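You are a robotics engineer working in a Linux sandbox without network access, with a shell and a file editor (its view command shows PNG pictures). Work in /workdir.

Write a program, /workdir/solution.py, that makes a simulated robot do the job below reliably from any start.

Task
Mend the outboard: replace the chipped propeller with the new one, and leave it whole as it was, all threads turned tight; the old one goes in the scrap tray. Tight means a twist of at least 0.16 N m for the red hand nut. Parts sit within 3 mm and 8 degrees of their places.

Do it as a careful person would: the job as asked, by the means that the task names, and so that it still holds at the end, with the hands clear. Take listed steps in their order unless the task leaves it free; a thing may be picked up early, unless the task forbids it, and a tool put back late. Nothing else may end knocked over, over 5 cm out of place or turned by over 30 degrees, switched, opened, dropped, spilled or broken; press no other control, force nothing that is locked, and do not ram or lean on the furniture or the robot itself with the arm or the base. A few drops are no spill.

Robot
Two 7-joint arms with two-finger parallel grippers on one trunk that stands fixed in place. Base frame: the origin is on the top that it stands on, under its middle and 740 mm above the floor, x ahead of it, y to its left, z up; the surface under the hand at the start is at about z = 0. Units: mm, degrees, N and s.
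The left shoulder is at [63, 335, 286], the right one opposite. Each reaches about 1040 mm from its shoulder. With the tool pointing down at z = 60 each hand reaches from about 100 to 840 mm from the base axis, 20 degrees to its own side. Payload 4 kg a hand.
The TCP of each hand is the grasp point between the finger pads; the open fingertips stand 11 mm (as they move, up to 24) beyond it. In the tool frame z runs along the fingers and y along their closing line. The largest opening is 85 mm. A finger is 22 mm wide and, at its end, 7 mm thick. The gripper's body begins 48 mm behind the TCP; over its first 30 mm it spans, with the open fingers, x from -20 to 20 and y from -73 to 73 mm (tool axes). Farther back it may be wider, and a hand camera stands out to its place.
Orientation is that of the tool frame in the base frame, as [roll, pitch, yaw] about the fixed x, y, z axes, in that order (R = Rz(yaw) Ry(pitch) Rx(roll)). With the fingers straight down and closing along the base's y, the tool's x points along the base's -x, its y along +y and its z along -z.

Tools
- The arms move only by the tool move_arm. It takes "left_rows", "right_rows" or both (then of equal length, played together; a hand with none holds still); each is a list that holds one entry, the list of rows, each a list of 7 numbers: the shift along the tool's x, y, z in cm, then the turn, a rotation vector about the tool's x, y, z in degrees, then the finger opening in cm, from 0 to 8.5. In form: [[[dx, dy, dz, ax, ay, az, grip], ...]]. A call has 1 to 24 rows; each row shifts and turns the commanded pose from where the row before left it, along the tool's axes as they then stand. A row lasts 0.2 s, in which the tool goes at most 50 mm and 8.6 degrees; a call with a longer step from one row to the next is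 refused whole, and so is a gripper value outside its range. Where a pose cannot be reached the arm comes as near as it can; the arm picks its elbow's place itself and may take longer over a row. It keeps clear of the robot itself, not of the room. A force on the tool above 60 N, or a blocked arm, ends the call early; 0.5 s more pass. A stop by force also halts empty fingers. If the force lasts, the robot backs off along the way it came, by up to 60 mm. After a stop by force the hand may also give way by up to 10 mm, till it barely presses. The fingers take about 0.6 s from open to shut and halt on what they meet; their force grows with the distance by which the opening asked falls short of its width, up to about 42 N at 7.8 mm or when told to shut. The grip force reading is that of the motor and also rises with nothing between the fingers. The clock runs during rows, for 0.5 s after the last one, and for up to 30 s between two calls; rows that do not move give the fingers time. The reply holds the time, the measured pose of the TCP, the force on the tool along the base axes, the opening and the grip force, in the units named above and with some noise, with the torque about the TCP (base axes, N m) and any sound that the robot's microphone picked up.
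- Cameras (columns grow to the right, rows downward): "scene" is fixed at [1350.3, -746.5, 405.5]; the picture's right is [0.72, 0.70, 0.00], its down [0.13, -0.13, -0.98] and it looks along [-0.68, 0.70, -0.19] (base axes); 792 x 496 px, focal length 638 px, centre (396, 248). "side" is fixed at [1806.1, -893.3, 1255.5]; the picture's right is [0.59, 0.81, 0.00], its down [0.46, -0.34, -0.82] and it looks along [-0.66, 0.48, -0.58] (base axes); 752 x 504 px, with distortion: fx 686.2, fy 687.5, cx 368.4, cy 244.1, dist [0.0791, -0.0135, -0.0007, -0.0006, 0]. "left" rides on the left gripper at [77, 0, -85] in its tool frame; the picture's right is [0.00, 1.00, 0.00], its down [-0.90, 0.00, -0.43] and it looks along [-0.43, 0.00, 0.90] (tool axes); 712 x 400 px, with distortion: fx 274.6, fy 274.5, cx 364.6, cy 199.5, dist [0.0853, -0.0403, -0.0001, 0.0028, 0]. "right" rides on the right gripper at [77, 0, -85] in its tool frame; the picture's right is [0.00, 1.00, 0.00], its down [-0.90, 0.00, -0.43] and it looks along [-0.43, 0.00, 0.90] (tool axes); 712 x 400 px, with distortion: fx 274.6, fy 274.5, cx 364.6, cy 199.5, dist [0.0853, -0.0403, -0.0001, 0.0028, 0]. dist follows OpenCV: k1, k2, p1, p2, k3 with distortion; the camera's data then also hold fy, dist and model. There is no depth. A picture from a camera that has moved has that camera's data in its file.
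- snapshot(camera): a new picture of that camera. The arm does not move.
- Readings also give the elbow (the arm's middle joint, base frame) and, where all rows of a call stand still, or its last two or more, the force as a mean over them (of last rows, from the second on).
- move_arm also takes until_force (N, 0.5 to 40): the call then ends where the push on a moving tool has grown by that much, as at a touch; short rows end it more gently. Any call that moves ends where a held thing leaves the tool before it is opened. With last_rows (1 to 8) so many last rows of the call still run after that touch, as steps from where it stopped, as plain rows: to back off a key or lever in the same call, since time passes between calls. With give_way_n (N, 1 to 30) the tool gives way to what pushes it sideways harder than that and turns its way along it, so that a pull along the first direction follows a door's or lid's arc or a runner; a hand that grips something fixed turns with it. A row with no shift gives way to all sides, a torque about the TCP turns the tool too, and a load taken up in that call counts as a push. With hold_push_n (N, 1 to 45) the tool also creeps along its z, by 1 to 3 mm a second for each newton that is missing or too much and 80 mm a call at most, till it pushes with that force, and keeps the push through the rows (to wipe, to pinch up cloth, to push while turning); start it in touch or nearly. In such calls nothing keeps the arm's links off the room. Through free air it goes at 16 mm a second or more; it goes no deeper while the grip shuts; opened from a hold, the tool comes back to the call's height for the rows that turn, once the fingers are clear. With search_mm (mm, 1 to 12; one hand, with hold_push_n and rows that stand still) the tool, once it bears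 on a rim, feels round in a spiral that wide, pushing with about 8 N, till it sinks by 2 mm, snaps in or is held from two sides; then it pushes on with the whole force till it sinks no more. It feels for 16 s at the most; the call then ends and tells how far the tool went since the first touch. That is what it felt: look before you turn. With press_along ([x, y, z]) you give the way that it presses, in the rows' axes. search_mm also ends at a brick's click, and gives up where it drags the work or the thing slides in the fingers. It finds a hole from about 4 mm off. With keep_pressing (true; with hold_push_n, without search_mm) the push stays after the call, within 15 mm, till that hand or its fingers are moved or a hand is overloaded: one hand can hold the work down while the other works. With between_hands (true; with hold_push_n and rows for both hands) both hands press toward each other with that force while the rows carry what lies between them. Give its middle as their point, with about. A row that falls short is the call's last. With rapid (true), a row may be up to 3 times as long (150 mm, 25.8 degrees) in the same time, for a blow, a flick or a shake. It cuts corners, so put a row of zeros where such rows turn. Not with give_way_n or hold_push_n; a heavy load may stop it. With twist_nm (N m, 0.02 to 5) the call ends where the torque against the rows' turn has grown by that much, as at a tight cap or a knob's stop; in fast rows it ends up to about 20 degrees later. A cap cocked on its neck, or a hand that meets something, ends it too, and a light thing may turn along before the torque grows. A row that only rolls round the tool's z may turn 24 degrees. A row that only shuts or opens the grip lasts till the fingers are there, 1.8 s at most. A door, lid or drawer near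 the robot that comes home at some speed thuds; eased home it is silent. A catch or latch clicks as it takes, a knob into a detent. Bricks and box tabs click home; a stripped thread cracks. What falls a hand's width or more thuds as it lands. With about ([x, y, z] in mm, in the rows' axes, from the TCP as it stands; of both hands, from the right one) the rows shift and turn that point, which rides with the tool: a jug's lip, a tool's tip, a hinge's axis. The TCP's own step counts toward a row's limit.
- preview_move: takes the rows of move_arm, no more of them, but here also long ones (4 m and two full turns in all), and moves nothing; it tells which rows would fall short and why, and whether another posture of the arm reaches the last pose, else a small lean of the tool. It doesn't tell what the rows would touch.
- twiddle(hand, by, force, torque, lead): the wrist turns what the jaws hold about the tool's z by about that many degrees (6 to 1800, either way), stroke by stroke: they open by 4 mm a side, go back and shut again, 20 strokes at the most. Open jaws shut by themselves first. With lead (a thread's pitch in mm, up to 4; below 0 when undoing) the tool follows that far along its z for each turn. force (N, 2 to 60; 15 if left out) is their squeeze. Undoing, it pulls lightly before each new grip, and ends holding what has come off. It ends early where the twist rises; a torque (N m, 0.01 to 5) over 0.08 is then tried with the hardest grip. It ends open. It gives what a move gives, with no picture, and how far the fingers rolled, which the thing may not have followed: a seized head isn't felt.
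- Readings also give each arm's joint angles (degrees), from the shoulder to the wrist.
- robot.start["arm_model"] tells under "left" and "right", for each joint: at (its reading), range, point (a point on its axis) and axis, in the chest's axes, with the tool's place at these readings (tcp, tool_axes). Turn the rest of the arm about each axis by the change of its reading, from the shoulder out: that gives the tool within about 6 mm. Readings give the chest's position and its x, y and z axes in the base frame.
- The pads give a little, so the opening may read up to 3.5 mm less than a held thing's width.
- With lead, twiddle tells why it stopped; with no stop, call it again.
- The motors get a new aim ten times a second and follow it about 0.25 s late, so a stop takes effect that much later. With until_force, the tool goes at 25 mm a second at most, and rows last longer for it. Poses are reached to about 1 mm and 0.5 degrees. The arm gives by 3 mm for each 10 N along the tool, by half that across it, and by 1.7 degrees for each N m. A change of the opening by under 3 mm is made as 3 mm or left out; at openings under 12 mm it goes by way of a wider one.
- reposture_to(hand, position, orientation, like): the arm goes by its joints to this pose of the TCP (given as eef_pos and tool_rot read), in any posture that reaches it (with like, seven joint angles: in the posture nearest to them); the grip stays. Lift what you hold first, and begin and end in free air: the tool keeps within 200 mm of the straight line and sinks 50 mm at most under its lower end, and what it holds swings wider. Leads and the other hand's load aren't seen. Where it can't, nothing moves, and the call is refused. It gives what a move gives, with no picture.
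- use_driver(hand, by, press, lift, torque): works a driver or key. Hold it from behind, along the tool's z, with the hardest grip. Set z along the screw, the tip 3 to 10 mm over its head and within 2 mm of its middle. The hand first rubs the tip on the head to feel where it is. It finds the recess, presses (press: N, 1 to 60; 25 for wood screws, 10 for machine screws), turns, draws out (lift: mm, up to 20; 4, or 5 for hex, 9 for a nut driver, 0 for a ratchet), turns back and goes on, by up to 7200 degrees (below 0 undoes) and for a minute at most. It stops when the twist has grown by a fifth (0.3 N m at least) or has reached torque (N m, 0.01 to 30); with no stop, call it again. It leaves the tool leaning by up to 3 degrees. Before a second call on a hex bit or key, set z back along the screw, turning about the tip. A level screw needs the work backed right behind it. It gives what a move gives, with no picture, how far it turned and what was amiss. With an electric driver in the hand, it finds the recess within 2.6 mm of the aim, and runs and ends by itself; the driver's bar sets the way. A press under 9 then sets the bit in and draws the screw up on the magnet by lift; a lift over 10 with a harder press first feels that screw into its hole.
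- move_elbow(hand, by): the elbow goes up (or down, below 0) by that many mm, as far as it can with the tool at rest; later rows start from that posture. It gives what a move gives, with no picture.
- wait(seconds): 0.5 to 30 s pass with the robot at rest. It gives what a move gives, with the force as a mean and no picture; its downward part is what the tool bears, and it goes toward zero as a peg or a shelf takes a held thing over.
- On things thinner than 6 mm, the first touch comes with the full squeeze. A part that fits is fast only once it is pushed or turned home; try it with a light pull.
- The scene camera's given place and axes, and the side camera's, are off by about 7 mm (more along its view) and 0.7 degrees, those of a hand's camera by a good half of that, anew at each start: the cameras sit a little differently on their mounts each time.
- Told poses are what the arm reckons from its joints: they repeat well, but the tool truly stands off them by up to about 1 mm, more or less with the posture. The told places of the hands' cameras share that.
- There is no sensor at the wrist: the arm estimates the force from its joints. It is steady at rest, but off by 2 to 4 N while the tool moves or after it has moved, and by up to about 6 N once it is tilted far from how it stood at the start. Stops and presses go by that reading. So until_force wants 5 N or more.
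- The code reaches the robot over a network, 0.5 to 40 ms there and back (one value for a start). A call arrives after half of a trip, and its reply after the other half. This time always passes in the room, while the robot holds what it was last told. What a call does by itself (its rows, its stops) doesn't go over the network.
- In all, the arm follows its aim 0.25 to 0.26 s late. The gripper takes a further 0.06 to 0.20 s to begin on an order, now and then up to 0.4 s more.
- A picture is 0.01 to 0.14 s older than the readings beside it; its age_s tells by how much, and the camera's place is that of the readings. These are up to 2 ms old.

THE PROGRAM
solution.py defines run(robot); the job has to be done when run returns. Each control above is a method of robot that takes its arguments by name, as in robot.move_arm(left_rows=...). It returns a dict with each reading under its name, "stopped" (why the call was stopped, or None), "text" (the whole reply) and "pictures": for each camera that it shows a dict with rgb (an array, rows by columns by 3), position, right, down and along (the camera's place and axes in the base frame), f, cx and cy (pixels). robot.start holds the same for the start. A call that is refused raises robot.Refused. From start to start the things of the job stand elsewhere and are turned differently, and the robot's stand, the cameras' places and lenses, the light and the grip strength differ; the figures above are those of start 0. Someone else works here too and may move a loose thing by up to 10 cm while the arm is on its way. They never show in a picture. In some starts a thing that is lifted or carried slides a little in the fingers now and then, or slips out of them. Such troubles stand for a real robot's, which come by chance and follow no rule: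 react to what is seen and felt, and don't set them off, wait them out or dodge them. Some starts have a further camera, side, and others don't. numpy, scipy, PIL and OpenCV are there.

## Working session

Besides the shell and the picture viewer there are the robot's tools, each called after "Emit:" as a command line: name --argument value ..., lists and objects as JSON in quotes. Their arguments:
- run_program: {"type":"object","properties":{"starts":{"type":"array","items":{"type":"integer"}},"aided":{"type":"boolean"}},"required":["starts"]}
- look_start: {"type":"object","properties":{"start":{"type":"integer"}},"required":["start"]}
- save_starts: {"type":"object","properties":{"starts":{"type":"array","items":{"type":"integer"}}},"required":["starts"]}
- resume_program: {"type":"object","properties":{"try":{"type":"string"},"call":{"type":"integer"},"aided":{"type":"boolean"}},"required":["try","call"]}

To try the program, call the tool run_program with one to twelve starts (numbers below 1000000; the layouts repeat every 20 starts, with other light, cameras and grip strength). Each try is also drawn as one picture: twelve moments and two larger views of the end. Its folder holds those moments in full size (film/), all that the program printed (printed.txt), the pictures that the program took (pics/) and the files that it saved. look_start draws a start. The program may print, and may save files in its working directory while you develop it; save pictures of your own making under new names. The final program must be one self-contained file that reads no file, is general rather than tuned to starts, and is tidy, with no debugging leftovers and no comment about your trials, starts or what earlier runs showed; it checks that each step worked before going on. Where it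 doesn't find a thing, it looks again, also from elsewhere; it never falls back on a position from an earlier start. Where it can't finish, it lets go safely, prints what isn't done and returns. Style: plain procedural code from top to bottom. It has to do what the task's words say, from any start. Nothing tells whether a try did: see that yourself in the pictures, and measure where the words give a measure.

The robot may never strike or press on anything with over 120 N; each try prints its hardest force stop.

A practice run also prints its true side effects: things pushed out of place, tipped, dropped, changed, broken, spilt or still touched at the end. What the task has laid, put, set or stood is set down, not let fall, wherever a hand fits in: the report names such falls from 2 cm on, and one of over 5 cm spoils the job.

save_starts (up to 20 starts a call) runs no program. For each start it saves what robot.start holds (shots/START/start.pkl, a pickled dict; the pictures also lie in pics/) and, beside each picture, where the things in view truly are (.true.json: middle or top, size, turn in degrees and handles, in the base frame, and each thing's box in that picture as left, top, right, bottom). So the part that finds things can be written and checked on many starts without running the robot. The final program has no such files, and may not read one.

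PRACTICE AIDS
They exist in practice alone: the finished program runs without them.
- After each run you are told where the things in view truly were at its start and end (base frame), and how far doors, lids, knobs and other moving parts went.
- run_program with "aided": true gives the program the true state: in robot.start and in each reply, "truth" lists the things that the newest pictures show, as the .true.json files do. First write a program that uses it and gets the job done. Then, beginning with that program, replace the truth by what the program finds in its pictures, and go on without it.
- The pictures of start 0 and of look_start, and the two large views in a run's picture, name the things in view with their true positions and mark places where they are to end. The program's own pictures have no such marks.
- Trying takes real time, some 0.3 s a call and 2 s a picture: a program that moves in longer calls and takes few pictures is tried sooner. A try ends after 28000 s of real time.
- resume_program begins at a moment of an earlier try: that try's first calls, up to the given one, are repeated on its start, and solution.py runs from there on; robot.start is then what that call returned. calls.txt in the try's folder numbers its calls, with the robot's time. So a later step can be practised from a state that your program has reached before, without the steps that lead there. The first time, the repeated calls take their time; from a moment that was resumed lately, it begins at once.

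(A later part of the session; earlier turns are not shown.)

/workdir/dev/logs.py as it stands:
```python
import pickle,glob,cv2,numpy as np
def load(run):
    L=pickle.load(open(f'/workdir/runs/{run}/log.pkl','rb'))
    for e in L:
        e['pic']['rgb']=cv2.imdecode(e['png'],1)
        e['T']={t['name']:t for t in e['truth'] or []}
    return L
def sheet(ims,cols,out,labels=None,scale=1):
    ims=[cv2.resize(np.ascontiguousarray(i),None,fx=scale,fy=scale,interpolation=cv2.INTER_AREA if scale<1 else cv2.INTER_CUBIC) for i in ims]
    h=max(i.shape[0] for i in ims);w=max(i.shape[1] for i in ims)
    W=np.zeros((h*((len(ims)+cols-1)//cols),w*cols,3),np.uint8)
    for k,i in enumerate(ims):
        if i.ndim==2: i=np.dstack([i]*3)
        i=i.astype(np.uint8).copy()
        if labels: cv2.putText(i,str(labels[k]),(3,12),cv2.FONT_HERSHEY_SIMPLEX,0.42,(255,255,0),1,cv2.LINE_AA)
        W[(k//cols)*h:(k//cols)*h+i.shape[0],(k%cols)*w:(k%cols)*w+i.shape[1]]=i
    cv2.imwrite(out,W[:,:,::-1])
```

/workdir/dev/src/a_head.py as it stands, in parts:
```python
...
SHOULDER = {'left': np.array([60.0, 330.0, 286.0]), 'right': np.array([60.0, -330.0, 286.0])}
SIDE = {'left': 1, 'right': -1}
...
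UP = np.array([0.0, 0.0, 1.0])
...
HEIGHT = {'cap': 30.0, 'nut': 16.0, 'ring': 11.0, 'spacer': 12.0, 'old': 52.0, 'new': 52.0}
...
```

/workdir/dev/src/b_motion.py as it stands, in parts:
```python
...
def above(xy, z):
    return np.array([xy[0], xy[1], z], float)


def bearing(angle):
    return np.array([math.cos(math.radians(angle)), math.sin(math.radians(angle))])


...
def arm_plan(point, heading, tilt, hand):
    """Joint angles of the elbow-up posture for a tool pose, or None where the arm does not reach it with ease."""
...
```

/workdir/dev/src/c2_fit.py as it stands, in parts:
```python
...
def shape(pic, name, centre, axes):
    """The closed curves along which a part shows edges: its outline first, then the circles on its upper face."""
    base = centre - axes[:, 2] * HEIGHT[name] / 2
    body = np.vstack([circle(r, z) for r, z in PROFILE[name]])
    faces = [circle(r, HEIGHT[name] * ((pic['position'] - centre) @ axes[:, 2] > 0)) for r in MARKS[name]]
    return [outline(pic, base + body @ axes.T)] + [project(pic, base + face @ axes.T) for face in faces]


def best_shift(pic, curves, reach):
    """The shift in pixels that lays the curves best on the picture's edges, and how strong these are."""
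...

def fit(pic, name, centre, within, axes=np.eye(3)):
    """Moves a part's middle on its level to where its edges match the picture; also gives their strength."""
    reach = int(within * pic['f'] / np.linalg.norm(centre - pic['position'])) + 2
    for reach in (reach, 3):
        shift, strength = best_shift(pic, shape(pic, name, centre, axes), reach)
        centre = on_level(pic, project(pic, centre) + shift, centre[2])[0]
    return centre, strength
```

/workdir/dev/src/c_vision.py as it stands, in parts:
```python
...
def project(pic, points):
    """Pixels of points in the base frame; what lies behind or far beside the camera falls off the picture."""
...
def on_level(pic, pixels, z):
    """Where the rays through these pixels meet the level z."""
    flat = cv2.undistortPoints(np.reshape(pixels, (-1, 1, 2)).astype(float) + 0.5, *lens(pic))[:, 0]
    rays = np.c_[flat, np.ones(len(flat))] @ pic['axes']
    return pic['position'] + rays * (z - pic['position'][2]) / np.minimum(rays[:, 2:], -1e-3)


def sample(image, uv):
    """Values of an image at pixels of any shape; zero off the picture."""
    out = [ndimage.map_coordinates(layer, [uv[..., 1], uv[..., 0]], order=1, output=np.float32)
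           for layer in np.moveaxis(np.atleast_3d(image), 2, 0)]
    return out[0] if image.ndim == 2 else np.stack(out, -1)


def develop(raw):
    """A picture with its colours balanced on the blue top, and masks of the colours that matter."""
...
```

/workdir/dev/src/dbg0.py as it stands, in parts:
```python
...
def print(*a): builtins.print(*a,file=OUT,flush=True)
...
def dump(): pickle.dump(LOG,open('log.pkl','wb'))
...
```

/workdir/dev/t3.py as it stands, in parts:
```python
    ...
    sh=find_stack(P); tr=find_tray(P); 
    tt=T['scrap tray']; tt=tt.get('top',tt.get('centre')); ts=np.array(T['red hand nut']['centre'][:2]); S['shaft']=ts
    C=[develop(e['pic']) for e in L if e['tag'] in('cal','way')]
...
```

View /workdir/dev/m.png

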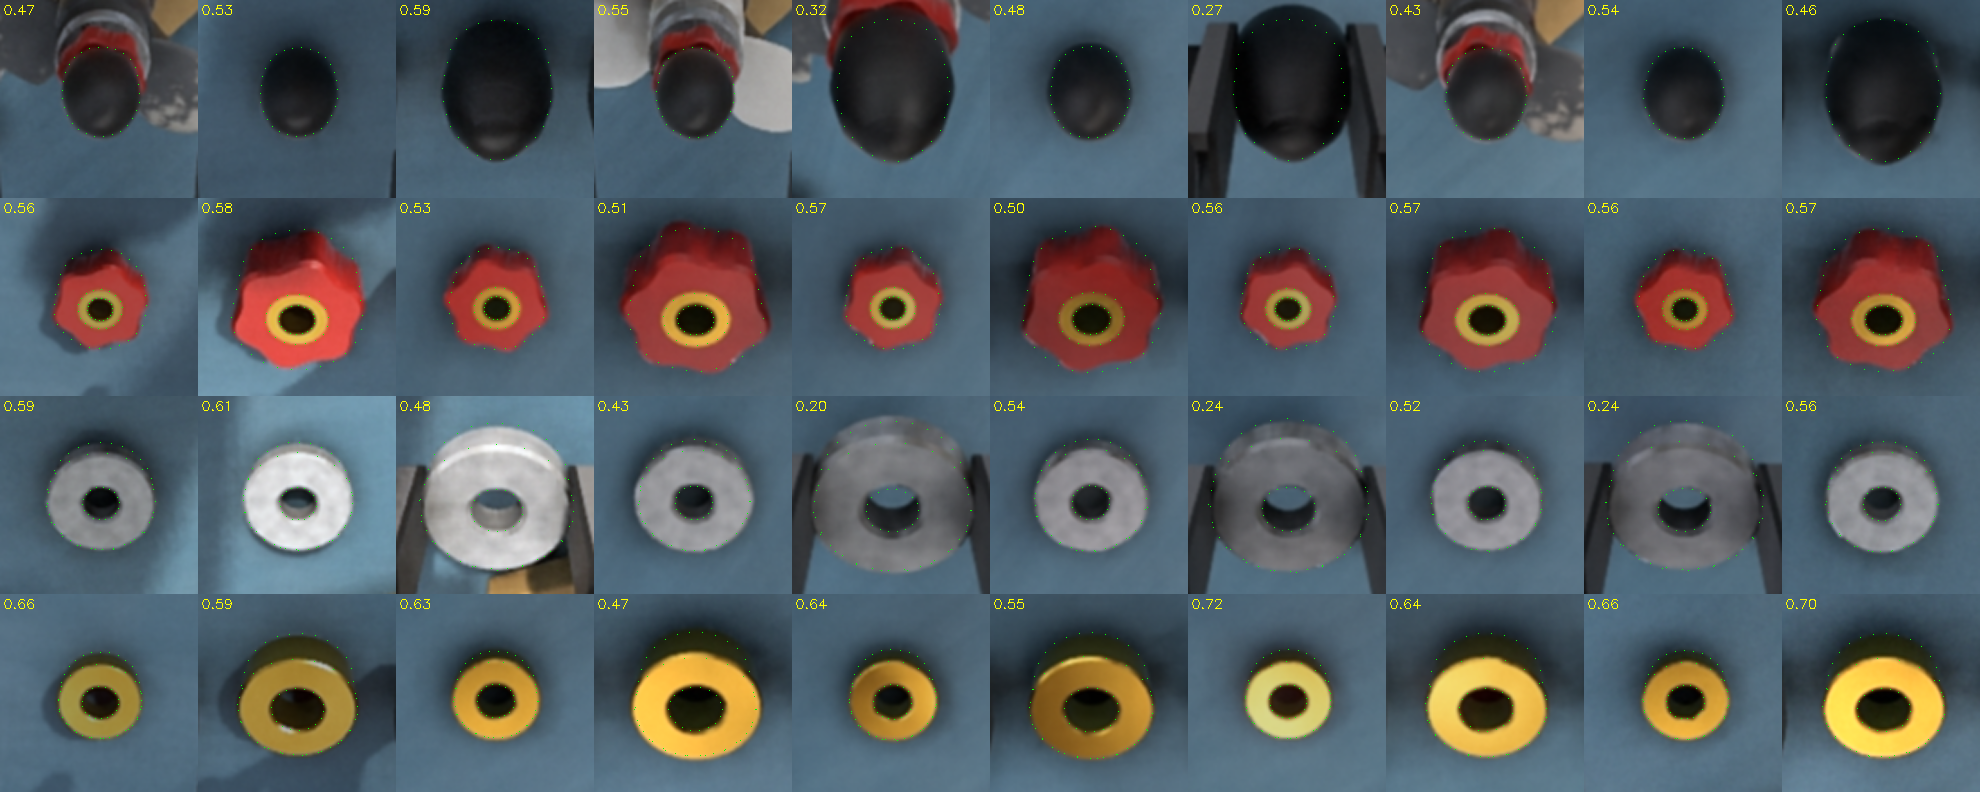

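```bash
cd /workdir; python - <<'E'
s=open('dev/src/c2_fit.py').read()
i=s.index('def fit(')
s=s[:i]+'''def fit(pic, name, centre, within, axes=np.eye(3), deep=0):
    """Moves a part's middle to where its edges match the picture, and gives their strength.

    It keeps its level, unless `deep` lets it go that far along the line of sight as well."""
    def shifted(middle, reach):
        shift, strength = best_shift(pic, shape(pic, name, middle, axes), reach)
        return on_level(pic, project(pic, middle) + shift, middle[2])[0], strength

    distance = np.linalg.norm(centre - pic['position'])
    centre = shifted(centre, int(within * pic['f'] / distance) + 2)[0]
    sight = (centre - pic['position']) / distance
    trials = [shifted(centre + depth * sight, 3 + deep) for depth in range(-deep, deep + 1)]
    return max(trials, key=lambda trial: trial[1])


def remount(position, axes, error):
    """A camera's place and axes, put right by the error of its mount: three shifts and three turns."""
    return position + error[:3] @ axes, Rotation.from_rotvec(error[3:], degrees=True).as_matrix() @ axes


def solve_mount(views, z):
    """The error of the hand camera's mount and the place of a thing at the level z that was seen in these views."""
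    def misfit(unknown):
        terms = [unknown[:3] / 3, unknown[3:6] / 0.4]
        for position, axes, seen in views:
            position, axes = remount(position, axes, unknown[:6])
            miss = axes @ (above(unknown[6:], z) - position) - seen
            sight = seen / np.linalg.norm(seen)
            terms += [np.cross(miss, sight) / 0.3, [miss @ sight / 2]]
        return np.concatenate(terms)

    position, axes, seen = views[-1]
    best = optimize.least_squares(misfit, np.r_[np.zeros(6), (position + seen @ axes)[:2]], loss='soft_l1').x
    return best[:6], best[6:]
'''
open('dev/src/c2_fit.py','w').write(s)
E
cat > dev/t6.py <<'E'
import sys,glob,time; sys.path.insert(0,'dev')
from logs import *
exec(''.join(open(f'dev/src/{n}.py').read() for n in('a_head','b_motion','c_vision','c2_fit')))
np.set_printoptions(precision=1,suppress=True,linewidth=200)
NAMES={'cap':'black cone cap','nut':'red hand nut','ring':'zinc anode ring','spacer':'brass spacer','old':'chipped propeller','new':'new propeller'}
PROFILE={'cap':[(13.7,0),(13.7,12.5),(11.6,20),(7.6,26),(2,30)],'nut':[(16,0),(16,16)],'ring':[(19.2,0),(19.2,11)],'spacer':[(14.8,0),(14.8,12)],'new':[(24,0),(21.5,52)]}
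MARKS={'cap':[],'nut':[7.6,4.3],'ring':[19.2,6.4],'spacer':[14.8,6.4],'new':[21.5,6.4]}
def dev(e,err=None):
    p=develop(e['pic']); p['tone']=np.log(p['rgb']+20)
    if err is not None: p['position'],p['axes']=remount(p['position'],p['axes'],err)
    return p
rng=np.random.default_rng(0)
if __name__=='__main__':
  for r in sorted(glob.glob('runs/01[457]_*')):
    L=load(r[5:]); views=[]; ss=[]
    for e in L:
        if e['tag']=='cal' or e['tag']=='open cap' and e['pos'][2]>100:
            c=np.array(e['T'][NAMES['cap']]['centre'],float); p=dev(e)
            c2,s=fit(p,'cap',c+above(12*bearing(rng.uniform(0,360)),0),22,deep=8); ss.append((c2-c).round(1).tolist()+[round(float(s),2)])
            views.append((p['position'],p['axes'],p['axes']@(c2-p['position'])))
    err,xy=solve_mount(views,c[2]); print(r,err,xy-c[:2],[s[-1] for s in ss])
    if '017' in r:
        o={}
        for e in L:
            w=e['tag'].split()
            if len(w)==2 and w[1] in PROFILE and w[0]!='spot' and NAMES[w[1]] in e['T']:
                t=e['T'][NAMES[w[1]]]; c=np.array(t['centre'],float)
                if w[1]=='new': c[:2]=t['handles'][0][:2]
                if np.linalg.norm(c[:2]-e['pos'][:2])>10: continue
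                p=dev(e,err); c2,s=fit(p,w[1],c,10); c3,s3=fit(p,w[1],c,10,deep=8)
                o.setdefault(w[1],[]).append('%s %.1f/%.1f z%.0f %.2f'%(w[0][:3]+('S' if c[2]>100 else ''),np.linalg.norm(c2-c),np.linalg.norm((c3-c)[:2]),(c3-c)[2],s))
        if r.endswith(('11','12')):
          for n in o: print('   ',n,' | '.join(o[n]))
E
time python dev/t6.py
```

```text
runs/014_start0 [ 3.7  3.6 -3.9  0.1 -0.1  0. ] [ 0.  -0.6] [0.4, 0.43, 0.45]
runs/014_start1 [-3.6 -4.8 -4.3 -0.1  0.1 -0. ] [-0.6 -1.3] [0.39, 0.42, 0.43]
runs/014_start2 [-0.3 -0.1 -2.5  0.   0.  -0. ] [-0.2  0.4] [0.44, 0.41, 0.46]
runs/014_start3 [-1.2 -1.5 -8.1 -0.1  0.1 -0. ] [-0.7  0. ] [0.45, 0.48, 0.49]
runs/014_start4 [ 1.   0.  -5.1  0.  -0.1 -0. ] [ 0.2 -0.4] [0.42, 0.39, 0.46]
runs/014_start5 [ 0.6  2.  -4.   0.1 -0.   0. ] [ 0.  -0.3] [0.44, 0.43, 0.46]
runs/014_start6 [ 0.4  3.1  2.7  0.1 -0.  -0. ] [0.1 0.2] [0.41, 0.5, 0.51]
runs/014_start7 [ 1.2 -2.2  1.8 -0.1 -0.1  0. ] [-0.3  0.8] [0.44, 0.46, 0.49]
runs/014_start8 [-2.5  4.1 -5.1  0.1  0.1 -0. ] [ 0.5 -1.1] [0.41, 0.48, 0.41]
runs/014_start9 [ 5.5  0.4 -6.9  0.  -0.1  0. ] [0.3 0. ] [0.4, 0.44, 0.45]
runs/015_start10 [ 3.3 -3.6 -5.9 -0.1 -0.1  0. ] [-1.4 -0.7] [0.5, 0.5, 0.48]
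runs/015_start11 [-0.7  2.8  5.   0.1  0.  -0. ] [ 0.2 -1. ] [0.4, 0.47, 0.49]
runs/015_start12 [-1.1  3.1 -0.9  0.1  0.1 -0. ] [0.4 0.3] [0.43, 0.44, 0.46]
runs/015_start13 [-0.   0.6 -4.9  0.   0.  -0. ] [1.9 0.9] [0.44, 0.44, 0.48]
runs/015_start15 [-0.6 -0.7 -3.5 -0.   0.  -0. ] [0.1 0.5] [0.41, 0.49, 0.49]
runs/015_start19 [ 0.1  1.8 -5.4  0.1 -0.   0. ] [-0.2  0.5] [0.44, 0.48, 0.45]
runs/017_start10 [ 3.5 -4.  -7.1 -0.1 -0.1  0. ] [-1.4 -0.7] [0.5, 0.47, 0.5, 0.5]
runs/017_start11 [-1.1  1.6  5.7  0.4 -0.  -0. ] [-0.2 -0.5] [0.4, 0.47, 0.49, 0.54]
    cap hovS 0.8/1.0 z-2 0.45 | opeS 1.6/1.8 z3 0.48 | shuS 1.9/1.6 z3 0.44 | lifS 2.0/0.8 z2 0.43 | lef 0.4/0.2 z1 0.53 | hov 0.9/0.8 z3 0.56 | ope 1.8/1.0 z4 0.41 | shu 4.3/0.1 z4 0.41 | rai 3.7/0.7 z4 0.43 | oveS 1.8/0.6 z2 0.47 | seaS 2.8/1.8 z4 0.40 | lefS 0.4/3.1 z-5 0.50
    nut hovS 1.1/0.2 z-3 0.28 | opeS 0.9/1.5 z1 0.29 | shuS 0.7/1.9 z2 0.27 | lifS 1.5/1.5 z0 0.58 | lef 1.8/1.4 z1 0.55 | hov 1.1/0.7 z1 0.54 | ope 2.4/1.2 z4 0.55 | shu 2.3/1.1 z4 0.55 | rai 1.7/2.5 z5 0.53 | oveS 0.6/0.8 z2 0.48 | seaS 1.1/0.3 z2 0.27 | lefS 1.6/3.0 z3 0.29
    ring hovS 0.9/2.5 z3 0.33 | opeS 0.3/0.4 z-1 0.26 | shuS 0.2/1.6 z-2 0.25 | lifS 1.4/1.9 z-2 0.24 | lef 0.7/1.5 z2 0.56 | hov 0.3/1.5 z3 0.53 | ope 0.2/0.2 z0 0.48 | shu 0.7/2.7 z-2 0.38 | rai 1.3/2.4 z-2 0.26 | oveS 0.8/0.6 z1 0.24 | seaS 1.0/1.4 z-3 0.23 | lefS 1.2/1.5 z1 0.22
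    spacer hovS 0.9/2.0 z3 0.36 | opeS 0.3/1.4 z2 0.33 | shuS 0.5/1.3 z2 0.32 | lifS 0.8/0.8 z0 0.44 | lef 0.1/0.8 z2 0.68 | hov 0.2/1.6 z4 0.66 | ope 1.1/0.4 z2 0.64 | shu 1.3/0.6 z2 0.60 | rai 1.0/0.2 z2 0.54 | oveS 0.7/1.0 z-1 0.39 | seaS 1.1/0.5 z1 0.27 | lefS 0.6/1.3 z2 0.31
    new hov 0.8/0.8 z0 0.53 | ope 1.7/4.1 z-3 0.46 | shu 1.4/2.2 z-1 0.43 | rai 1.5/2.3 z-1 0.43 | oveS 0.9/3.2 z-3 0.38 | seaS 1.1/1.3 z1 0.18 | lefS 1.1/2.0 z2 0.27
runs/017_start12 [-0.7  2.2 -0.2  0.4  0.2  0.1] [ 0.6 -0.1] [0.45, 0.45, 0.42, 0.58]
    cap hovS 1.5/1.1 z-1 0.43 | opeS 0.8/2.5 z3 0.51 | shuS 1.0/2.6 z3 0.47 | lifS 0.5/1.5 z2 0.54 | lef 1.5/1.9 z1 0.53 | hov 1.4/1.4 z0 0.54 | ope 0.5/3.1 z3 0.42 | shu 0.5/2.9 z3 0.43 | rai 0.3/2.1 z2 0.52 | oveS 0.7/1.8 z2 0.49 | seaS 1.4/3.0 z4 0.42 | lefS 1.1/2.4 z-5 0.50
    nut hovS 1.2/0.9 z-3 0.25 | opeS 0.7/0.7 z0 0.26 | shuS 0.9/0.9 z0 0.23 | lifS 1.3/1.3 z0 0.52 | lef 2.1/2.9 z2 0.56 | hov 1.9/1.5 z-1 0.57 | ope 1.2/1.8 z1 0.50 | shu 0.9/1.5 z1 0.50 | rai 0.5/0.5 z0 0.50 | oveS 0.2/0.2 z0 0.52 | seaS 0.4/0.7 z1 0.29 | lefS 1.8/1.8 z0 0.27
    ring hovS 2.0/2.4 z1 0.35 | opeS 1.3/0.8 z-2 0.27 | shuS 1.4/1.1 z-3 0.24 | lifS 1.3/2.4 z-5 0.20 | lef 2.4/2.9 z1 0.54 | hov 2.3/3.2 z2 0.53 | ope 2.3/1.6 z-1 0.44 | shu 2.9/4.0 z2 0.38 | rai 2.1/1.0 z-4 0.23 | oveS 1.2/2.3 z-4 0.20 | seaS 2.0/1.3 z-3 0.20 | lefS 2.1/3.7 z4 0.25
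    spacer hovS 1.6/3.8 z5 0.40 | opeS 1.5/2.0 z1 0.40 | shuS 1.4/2.5 z2 0.33 | lifS 1.8/1.8 z0 0.42 | lef 1.4/1.8 z1 0.65 | hov 1.9/2.4 z1 0.61 | ope 1.2/1.9 z1 0.55 | shu 1.4/2.5 z2 0.50 | rai 1.1/1.1 z0 0.46 | oveS 1.4/1.4 z0 0.40 | seaS 0.4/3.2 z3 0.32 | lefS 1.7/3.5 z5 0.31
    new hov 2.0/2.4 z1 0.49 | ope 1.0/2.1 z-3 0.39 | shu 1.3/1.4 z-3 0.33 | rai 0.7/1.6 z-3 0.34 | oveS 1.0/2.4 z-3 0.32 | seaS 2.0/2.1 z1 0.17 | lefS 2.4/2.8 z1 0.30
runs/017_start15 [-0.7 -1.4 -2.3  0.2  0.  -0. ] [0.1 0.4] [0.44, 0.46, 0.51, 0.55]
runs/017_start2 [-0.5 -0.6 -2.8  0.2  0.   0. ] [-0.4  0.1] [0.42, 0.45, 0.46, 0.51]
runs/017_start4 [ 1.4 -0.7 -4.8  0.2  0.   0. ] [-0.2 -1. ] [0.43, 0.42, 0.47, 0.52]
real	0m54.692s
user	0m46.554s
sys	0m0.379s
```

```bash
cd /workdir; cat > dev/t7.py <<'E'
from t6 import *
import t6,pickle
M={};CAP=[];ALL=[]
for r in sorted(glob.glob('runs/017_*')):
    L=load(r[5:]); obs=[]
    for e in L:
        if e['cam'] not in SIDE or e['tag'] in('start','rest1','rest2'): continue
        p=dev(e)
        for n in('nut','spacer','ring','new'):
            t=e['T'].get(NAMES[n])
            if not t: continue
            c=np.array(t['centre'],float)
            if n=='new': c[:2]=t['handles'][0][:2]
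            if c[2]>HEIGHT[n]/2+1 or t['tilt']>2: continue
            uv=project(p,c)
            if not(60<uv[0]<650 and 50<uv[1]<330) or np.linalg.norm(c-p['position'])>330: continue
            c2,s=fit(p,n,c,12)
            if s>0.42: obs.append((p,c+UP*HEIGHT[n]/2,project(p,c2+UP*HEIGHT[n]/2),n,e['tag']))
    def res(x):
        o=[x[:3]/4,x[3:]/.5]
        for p,c,uv,_,_ in obs:
            q=dict(p); q['position'],q['axes']=remount(p['position'],p['axes'],x)
            o.append((project(q,c)-uv)*np.linalg.norm(c-p['position'])/275/0.6)
        return np.concatenate(o)
    f=optimize.least_squares(res,np.zeros(6),loss='soft_l1'); print(r,len(obs),f.x.round(2),'median res mm',np.median(abs(f.fun[6:]))*.6); M[r]=f.x
    for e in L:
        t=e['T'].get(NAMES['cap'])
        if t and (e['tag']=='cal' or e['tag'].endswith(' cap') and e['tag'][:4] in('hove','open','left','rais')):
            c=np.array(t['centre'],float)
            if np.linalg.norm(c[:2]-e['pos'][:2])<10: CAP.append((dev(e,f.x),c,e['tag']))
pickle.dump(M,open('dev/mounts.pkl','wb'))
def setq(q): PROFILE['cap']=[(q[0],0),(q[1],12),(q[2],18),(q[3],23),(q[4],27),(q[5],q[6])]
def sc(q):
    setq(q); return np.mean([best_shift(p,shape(p,'cap',c,np.eye(3)),4)[1] for p,c,_ in CAP])
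q=np.array([14,13.8,12.2,10,6.5,2,30.]); best=sc(q)
for st in(1,.5,.25,.12):
    for it in range(4):
        imp=False
        for i in range(len(q)):
            for s in(st,-st):
                q2=q.copy(); q2[i]+=s; v=sc(q2)
                if v>best: best,q,imp=v,q2,True
        if not imp: break
setq(q); np.set_printoptions(precision=2); print(q,best)
o={}
for p,c,tag in CAP:
    c2,s=fit(p,'cap',c,5); c3,_=fit(p,'cap',c,5,deep=6); x=p['axes'][1,:2]/np.linalg.norm(p['axes'][1,:2])
    o.setdefault(tag+str(c[2]>100),[]).append([(c2-c)[:2]@x,(c3-c)[2]])
for k,v in o.items(): print(k,np.mean(v,0),np.std(v,0))
E
time python dev/t7.py
```

```text
runs/017_start10 27 [ 1.3 -3.1 -4.2 -0.3 -0.3  0.2] median res mm 0.20963081459386912
runs/017_start11 23 [-1.6 -0.1  7.7  0.8 -0.1  0.2] median res mm 0.4630852794891762
runs/017_start12 19 [-1.4  2.9  2.4  0.7  0.   0.1] median res mm 0.2665035556222004
runs/017_start15 12 [-0.2  0.2  0.3  0.   0.1  0. ] median res mm 0.24602305871436903
runs/017_start2 15 [-0.1  0.1 -0.1  0.1 -0.  -0.2] median res mm 0.3017877255709504
runs/017_start4 7 [ 0.9 -0.3 -2.8  0.1 -0.1  0.1] median res mm 0.2284870548424056
[12.62 13.67 12.57 10.75  7.75  2.   30.  ] 0.50810313
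calTrue [-0.88 -2.63] [0.92 1.53]
hover capTrue [-0.82 -2.96] [0.57 1.33]
open capTrue [-0.93  0.13] [0.72 0.29]
left capFalse [-0.8   0.17] [0.44 0.67]
hover capFalse [-0.64  0.36] [0.35 0.71]
open capFalse [-0.5   0.62] [0.5  0.58]
raised capFalse [-0.42  0.46] [0.27 0.79]
left capTrue [-0.91 -3.19] [0.64 1.9 ]
real	0m29.738s
user	0m26.446s
sys	0m0.664s
```

```bash
cd /workdir; sed -i "s/def setq(q): PROFILE\['cap'\]=.*/def setq(q): PROFILE['cap']=[(13.8,0),(q[1],10),(q[2],17),(q[3],22),(q[4],26),(q[5],q[6])]/; s/q=np.array(\[14,13.8,12.2,10,6.5,2,30.\])/q=np.array([14,13.8,12.5,10.5,7.5,2,29.])/" dev/t7.py; python dev/t7.py | tail -9
```

```text
[14.   13.8  12.38 10.5   7.62  2.   29.  ] 0.48852673
calTrue [ 0.21 -2.28] [1.04 1.49]
hover capTrue [ 0.13 -2.37] [0.55 1.75]
open capTrue [0.34 0.52] [0.67 0.37]
left capFalse [ 0.33 -0.9 ] [0.46 0.57]
hover capFalse [ 0.5  -0.89] [0.36 0.79]
open capFalse [0.8  1.24] [0.54 0.38]
raised capFalse [0.94 0.93] [0.27 0.9 ]
left capTrue [ 0.11 -2.86] [0.61 2.36]
```

```bash
cd /workdir; cat > dev/t8.py <<'E'
import sys,glob,json; sys.path.insert(0,'dev')
exec(''.join(open(f'dev/src/{n}.py').read() for n in('a_head','b_motion','c_vision')))
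for k in range(20):
    T={}
    for f in glob.glob(f'shots/{k}/pics/*.true.json'):
        j=json.load(open(f))
        for t in (j if isinstance(j,list) else j['things']): T[t['name']]=t
    if k==0: print(list(T)); print(T['new propeller'])
    try: sh=np.array(T['red hand nut']['centre'][:2]); n=np.array(T['new propeller']['handles'][0][:2]); tr=np.array(T['scrap tray']['centre'][:2])
    except KeyError as e: print(k,e); continue
    s=f'{k:2d} shaft {sh.round()} new {n.round()} tray {tr.round()} '
    for h in SIDE:
        r=[np.linalg.norm(x-SHOULDER[h][:2]).round() for x in (sh,n,tr)]
        s+=f' {h[0]} {r} '.replace('np.float64','')
    print(s, len(T))
for r in range(150,800,25): print(r,[bool(arm_plan(np.array([60+r,330,z]),0,0,'left')) for z in (25,61,150,230,290,400)])
E
python dev/t8.py
```

```text
['new propeller', 'brass spacer', 'zinc anode ring', 'red hand nut', 'black cone cap', 'chipped propeller', 'scrap tray', 'gear oil bottle']
{'name': 'new propeller', 'centre': [406.0, -156.0, 26.0], 'size': [150.0, 140.0, 52.0], 'yaw': 26.0, 'tilt': 0, 'foot_top_z': [0.0, 52.0], 'handles': [[396.0, -145.0, 44.0]], 'box': [160, 99, 243, 178]}
0 'centre'
 1 shaft [330. 150.] new [489. 409.] tray [ 300. -108.]  l [(324.0), (436.0), (499.0)]  r [(551.0), (854.0), (327.0)]  8
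2 'centre'
3 'centre'
4 'centre'
5 'centre'
6 'centre'
7 'centre'
8 'centre'
 9 shaft [330. 150.] new [422. 435.] tray [339. -80.]  l [(324.0), (377.0), (496.0)]  r [(551.0), (846.0), (375.0)]  8
10 shaft [280. 100.] new [319. 307.] tray [ 280. -163.]  l [(318.0), (260.0), (540.0)]  r [(483.0), (688.0), (276.0)]  8
11 'centre'
12 'centre'
13 'centre'
14 'centre'
15 'centre'
16 'centre'
17 'centre'
18 'centre'
19 'centre'
150 [False, False, False, False, False, False]
175 [False, False, False, True, True, True]
200 [False, False, True, True, True, True]
225 [False, False, True, True, True, True]
250 [False, True, True, True, True, True]
275 [True, True, True, True, True, True]
300 [True, True, True, True, True, True]
325 [True, True, True, True, True, True]
350 [True, True, True, True, True, True]
375 [True, True, True, True, True, True]
400 [True, True, True, True, True, True]
425 [True, True, True, True, True, True]
450 [True, True, True, True, True, True]
475 [True, True, True, True, True, True]
500 [True, True, True, True, True, True]
525 [True, True, True, True, True, True]
550 [True, True, True, True, True, True]
575 [True, True, True, True, True, True]
600 [True, True, True, True, True, False]
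625 [True, True, True, True, True, False]
650 [True, True, True, True, False, False]
675 [True, True, True, False, False, False]
700 [True, True, False, False, False, False]
725 [False, False, False, False, False, False]
750 [False, False, False, False, False, False]
775 [False, False, False, False, False, False]
```

```bash
cd /workdir; sed -i "s/T\[t\['name'\]\]=t$/T[t['name']]={**T.get(t['name'],{}),**t}/; s/sh=np.array(T\['red hand nut'\]\['centre'\]\[:2\])/sh=np.array(T['red hand nut']['centre'][:2])/" dev/t8.py; python dev/t8.py | head -22; cat shots/0/pics/*left.true.json | head -c 900
```

```text
['new propeller', 'brass spacer', 'zinc anode ring', 'red hand nut', 'black cone cap', 'chipped propeller', 'scrap tray', 'gear oil bottle']
{'name': 'new propeller', 'centre': [406.0, -156.0, 26.0], 'size': [150.0, 140.0, 52.0], 'yaw': 26.0, 'tilt': 0, 'foot_top_z': [0.0, 52.0], 'handles': [[396.0, -145.0, 44.0]], 'box': [160, 99, 243, 178]}
0 'centre'
 1 shaft [330. 150.] new [489. 409.] tray [ 300. -108.]  l [(324.0), (436.0), (499.0)]  r [(551.0), (854.0), (327.0)]  8
2 'centre'
3 'centre'
4 'centre'
5 'centre'
6 'centre'
7 'centre'
8 'centre'
 9 shaft [330. 150.] new [422. 435.] tray [339. -80.]  l [(324.0), (377.0), (496.0)]  r [(551.0), (846.0), (375.0)]  8
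10 shaft [280. 100.] new [319. 307.] tray [ 280. -163.]  l [(318.0), (260.0), (540.0)]  r [(483.0), (688.0), (276.0)]  8
11 'centre'
12 'centre'
13 'centre'
14 'centre'
15 'centre'
16 'centre'
17 'centre'
18 'centre'
19 'centre'
{"time_s": 0.0, "things": [{"name": "new propeller", "centre": [406.0, -156.0, 26.0], "size": [150.0, 140.0, 52.0], "yaw": 26.0, "tilt": 0, "foot_top_z": [0.0, 52.0], "handles": [[396.0, -145.0, 44.0]], "box": [160, 99, 243, 178]}, {"name": "brass spacer", "centre": [550.0, 30.0, 176.0], "size": [30.0, 30.0, 12.0], "yaw": 0.0, "tilt": 0, "foot_top_z": [170.0, 182.0], "box": [277, 258, 294, 266]}, {"name": "zinc anode ring", "centre": [550.0, 30.0, 188.0], "size": [39.0, 39.0, 11.0], "yaw": 0.0, "tilt": 0, "foot_top_z": [182.0, 193.0], "box": [272, 260, 295, 281]}, {"name": "red hand nut", "centre": [550.0, 30.0, 201.0], "size": [34.0, 34.0, 16.0], "yaw": 0.0, "tilt": 0, "foot_top_z": [193.0, 209.0], "box": [272, 267, 292, 288]}, {"name": "black cone cap", "centre": [550.0, 30.0, 225.0], "size": [28.0, 28.0, 30.0], "yaw": 0.0, "tilt": 0, "foot_top_z": [210.0, 240.0], "box": [269, 276, 288
```

```bash
cd /workdir; sed -i "s/tr=np.array(T\['scrap tray'\]\['centre'\]\[:2\])/tr=np.array(T['scrap tray'].get('centre',T['scrap tray'].get('top'))[:2])/" dev/t8.py; python dev/t8.py | head -22 | tail -20; python - <<'E'
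import json,glob
for f in glob.glob('/workdir/shots/0/pics/*scene.true.json'):
    for t in json.load(open(f))['things']:
        if t['name'] in('scrap tray','gear oil bottle'): print(t)
E
```

```text
 0 shaft [550.  30.] new [ 396. -145.] tray [825. -54.]  l [(575.0), (582.0), (856.0)]  r [(608.0), (384.0), (813.0)]  8
 1 shaft [330. 150.] new [489. 409.] tray [ 300. -108.]  l [(324.0), (436.0), (499.0)]  r [(551.0), (854.0), (327.0)]  8
 2 shaft [600. -20.] new [ 421. -102.] tray [848. -92.]  l [(644.0), (563.0), (894.0)]  r [(623.0), (427.0), (823.0)]  10
 3 shaft [550.  30.] new [194. 107.] tray [832.  30.]  l [(575.0), (260.0), (828.0)]  r [(608.0), (457.0), (852.0)]  9
 4 shaft [230. 250.] new [258. 562.] tray [231.   9.]  l [(188.0), (305.0), (364.0)]  r [(604.0), (914.0), (380.0)]  8
 5 shaft [550. -70.] new [354. -64.] tray [ 868. -115.]  l [(633.0), (492.0), (922.0)]  r [(555.0), (396.0), (836.0)]  9
 6 shaft [600. -70.] new [257. -51.] tray [ 912. -170.]  l [(672.0), (429.0), (988.0)]  r [(599.0), (342.0), (867.0)]  10
 7 shaft [600. -20.] new [412. -72.] tray [880. -99.]  l [(644.0), (534.0), (925.0)]  r [(623.0), (436.0), (852.0)]  10
 8 shaft [600. -20.] new [348. -75.] tray [ 820. -121.]  l [(644.0), (497.0), (884.0)]  r [(623.0), (385.0), (788.0)]  10
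 9 shaft [330. 150.] new [422. 435.] tray [339. -80.]  l [(324.0), (377.0), (496.0)]  r [(551.0), (846.0), (375.0)]  8
10 shaft [280. 100.] new [319. 307.] tray [ 280. -163.]  l [(318.0), (260.0), (540.0)]  r [(483.0), (688.0), (276.0)]  8
11 shaft [600. -20.] new [238.  17.] tray [934. -86.]  l [(644.0), (360.0), (968.0)]  r [(623.0), (390.0), (907.0)]  10
12 shaft [600.  30.] new [210. 168.] tray [862. -62.]  l [(618.0), (221.0), (893.0)]  r [(649.0), (520.0), (846.0)]  9
13 shaft [330. 250.] new [369. 460.] tray [221. -40.]  l [(282.0), (335.0), (404.0)]  r [(640.0), (848.0), (332.0)]  8
14 shaft [330. 250.] new [322. 482.] tray [254. -75.]  l [(282.0), (303.0), (449.0)]  r [(640.0), (853.0), (320.0)]  8
15 shaft [550.  30.] new [ 514. -185.] tray [843. -23.]  l [(575.0), (687.0), (859.0)]  r [(608.0), (477.0), (841.0)]  9
16 shaft [550. -70.] new [294. -84.] tray [814. -48.]  l [(633.0), (476.0), (843.0)]  r [(555.0), (340.0), (805.0)]  9
17 shaft [600. -70.] new [423.  28.] tray [888. -55.]  l [(672.0), (472.0), (913.0)]  r [(599.0), (510.0), (872.0)]  10
18 shaft [330. 150.] new [353. 460.] tray [ 275. -122.]  l [(324.0), (321.0), (501.0)]  r [(551.0), (843.0), (299.0)]  8
19 shaft [330. 250.] new [411. 504.] tray [239. -39.]  l [(282.0), (392.0), (410.0)]  r [(640.0), (905.0), (342.0)]  8
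{'name': 'scrap tray', 'top': [825.0, -54.0, 4.0], 'size': [234.0, 234.0], 'yaw': -31.0}
{'name': 'gear oil bottle', 'centre': [370.0, 410.0, 96.0], 'size': [60.0, 60.0, 192.0], 'yaw': 0.0, 'tilt': 0, 'foot_top_z': [0.0, 192.0], 'box': [425, 216, 451, 275]}
```

```bash
cd /workdir; cat > dev/t9.py <<'E'
from t6 import *
import pickle
M=pickle.load(open('dev/mounts.pkl','rb'))
PROFILE['old']=PROFILE['new']; MARKS['old']=MARKS['new']
o={}
for r in sorted(glob.glob('runs/017_*')):
    for e in load(r[5:]):
        w=e['tag'].split()
        if len(w)==2 and w[1] in PROFILE and w[0]!='spot' and NAMES[w[1]] in e['T']:
            n=w[1]; t=e['T'][NAMES[n]]; c=np.array(t['centre'],float)
            if n in('new','old'): c[:2]=t['handles'][0][:2]
            if np.linalg.norm(c[:2]-e['pos'][:2])>60: continue
            p=dev(e,M[r]); cu=shape(p,n,c,np.eye(3)); k=cu[0] if n in('cap','nut') else cu[1]
            pts=k.mean(0)+0.75*(k-k.mean(0)); rgb=sample(p['rgb'],pts)
            o.setdefault(n+('H' if e['gap']<47 else ''),[]).append([*np.median(rgb,0),np.percentile(rgb[:,1],10),np.percentile(rgb[:,1],90)]+[100*sample(p[m].astype(np.float32),pts).mean() for m in('top','red','orange','yellow','grey')]+[100*fit(p,n,c,3)[1]])
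np.set_printoptions(precision=0)
print('r g b g10 g90 top red orange yellow grey strength')
for n in sorted(o): print(n,len(o[n]),np.min(o[n],0),np.median(o[n],0),np.max(o[n],0))
E
python dev/t9.py
```

```text
r g b g10 g90 top red orange yellow grey strength
cap 33 [14. 18. 21. 12. 30.  0.  0.  0.  0. 38. 35.] [27. 28. 31. 21. 46.  0.  0.  0.  0. 89. 53.] [ 43.  40.  40.  31.  54.   0.   0.   0.   0. 100.  58.]
capH 32 [ 9. 11. 13.  4. 20.  0.  0.  0.  0. 45. 40.] [18. 18. 19.  7. 30.  0.  0.  0.  0. 93. 51.] [ 26.  25.  26.  15.  36.   0.   0.   0.   0. 100.  65.]
new 15 [147. 146. 148. 124. 154.   0.   0.   0.   0. 100.  28.] [175. 170. 168. 158. 179.   0.   0.   0.   0. 100.  40.] [218. 211. 206. 205. 217.   0.   0.   0.   0. 100.  54.]
newH 20 [106. 104. 105.  84. 127.   0.   0.   0.   0.  97.  17.] [133. 129. 127. 110. 151.   0.   0.   0.   0. 100.  35.] [168. 164. 161. 151. 194.   0.   0.   0.   0. 100.  41.]
nut 33 [103.  32.  29.  17.  41.   0.  85.   0.   0.   0.  21.] [150.  42.  38.  30.  65.   0. 100.   0.   0.   0.  30.] [223.  77.  70.  36. 106.   0. 100.   0.   0.  15.  60.]
nutH 32 [80. 28. 26. 16. 41.  0. 83.  0.  0.  0. 22.] [111.  42.  40.  27.  59.   0. 100.   0.   0.   0.  50.] [163.  59.  56.  36.  93.   0. 100.   0.   0.  13.  59.]
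old 18 [65. 66. 69. 50. 72.  0.  0.  0.  0. 94. 20.] [ 72.  74.  79.  64.  84.   0.   0.   0.   0. 100.  27.] [ 91.  91.  95.  79. 101.   6.   0.   0.   0. 100.  46.]
oldH 12 [50. 51. 52. 37. 70.  0.  0.  0.  0. 93. 21.] [ 61.  62.  64.  47.  80.   0.   0.   0.   0. 100.  27.] [ 70.  71.  74.  65.  98.   7.   0.   0.   0. 100.  37.]
ring 34 [102. 106. 110.  78. 113.   0.   0.   0.   0. 100.  19.] [138. 139. 142. 126. 149.   0.   0.   0.   0. 100.  40.] [224. 224. 225. 217. 231.   0.   0.   0.   0. 100.  63.]
ringH 32 [77. 78. 83. 61. 97.  0.  0.  0.  0. 97. 19.] [103. 104. 108.  77. 118.   0.   0.   0.   0. 100.  23.] [197. 196. 196. 175. 210.   0.   0.   0.   0. 100.  49.]
spacer 33 [123.  95.  32.  48. 126.   0.   0.   0.  82.   0.  31.] [186. 147.  57. 103. 176.   0.   0.   0.  88.  11.  53.] [284. 213. 122. 199. 230.   0.   0.   0. 100.  17.  72.]
spacerH 32 [115.  87.  28.  34. 111.   0.   0.   0.  83.   0.  26.] [156. 119.  46.  89. 146.   0.   0.   0. 100.   0.  42.] [265. 199.  74. 172. 222.   0.   0.   0. 100.  15.  66.]
```

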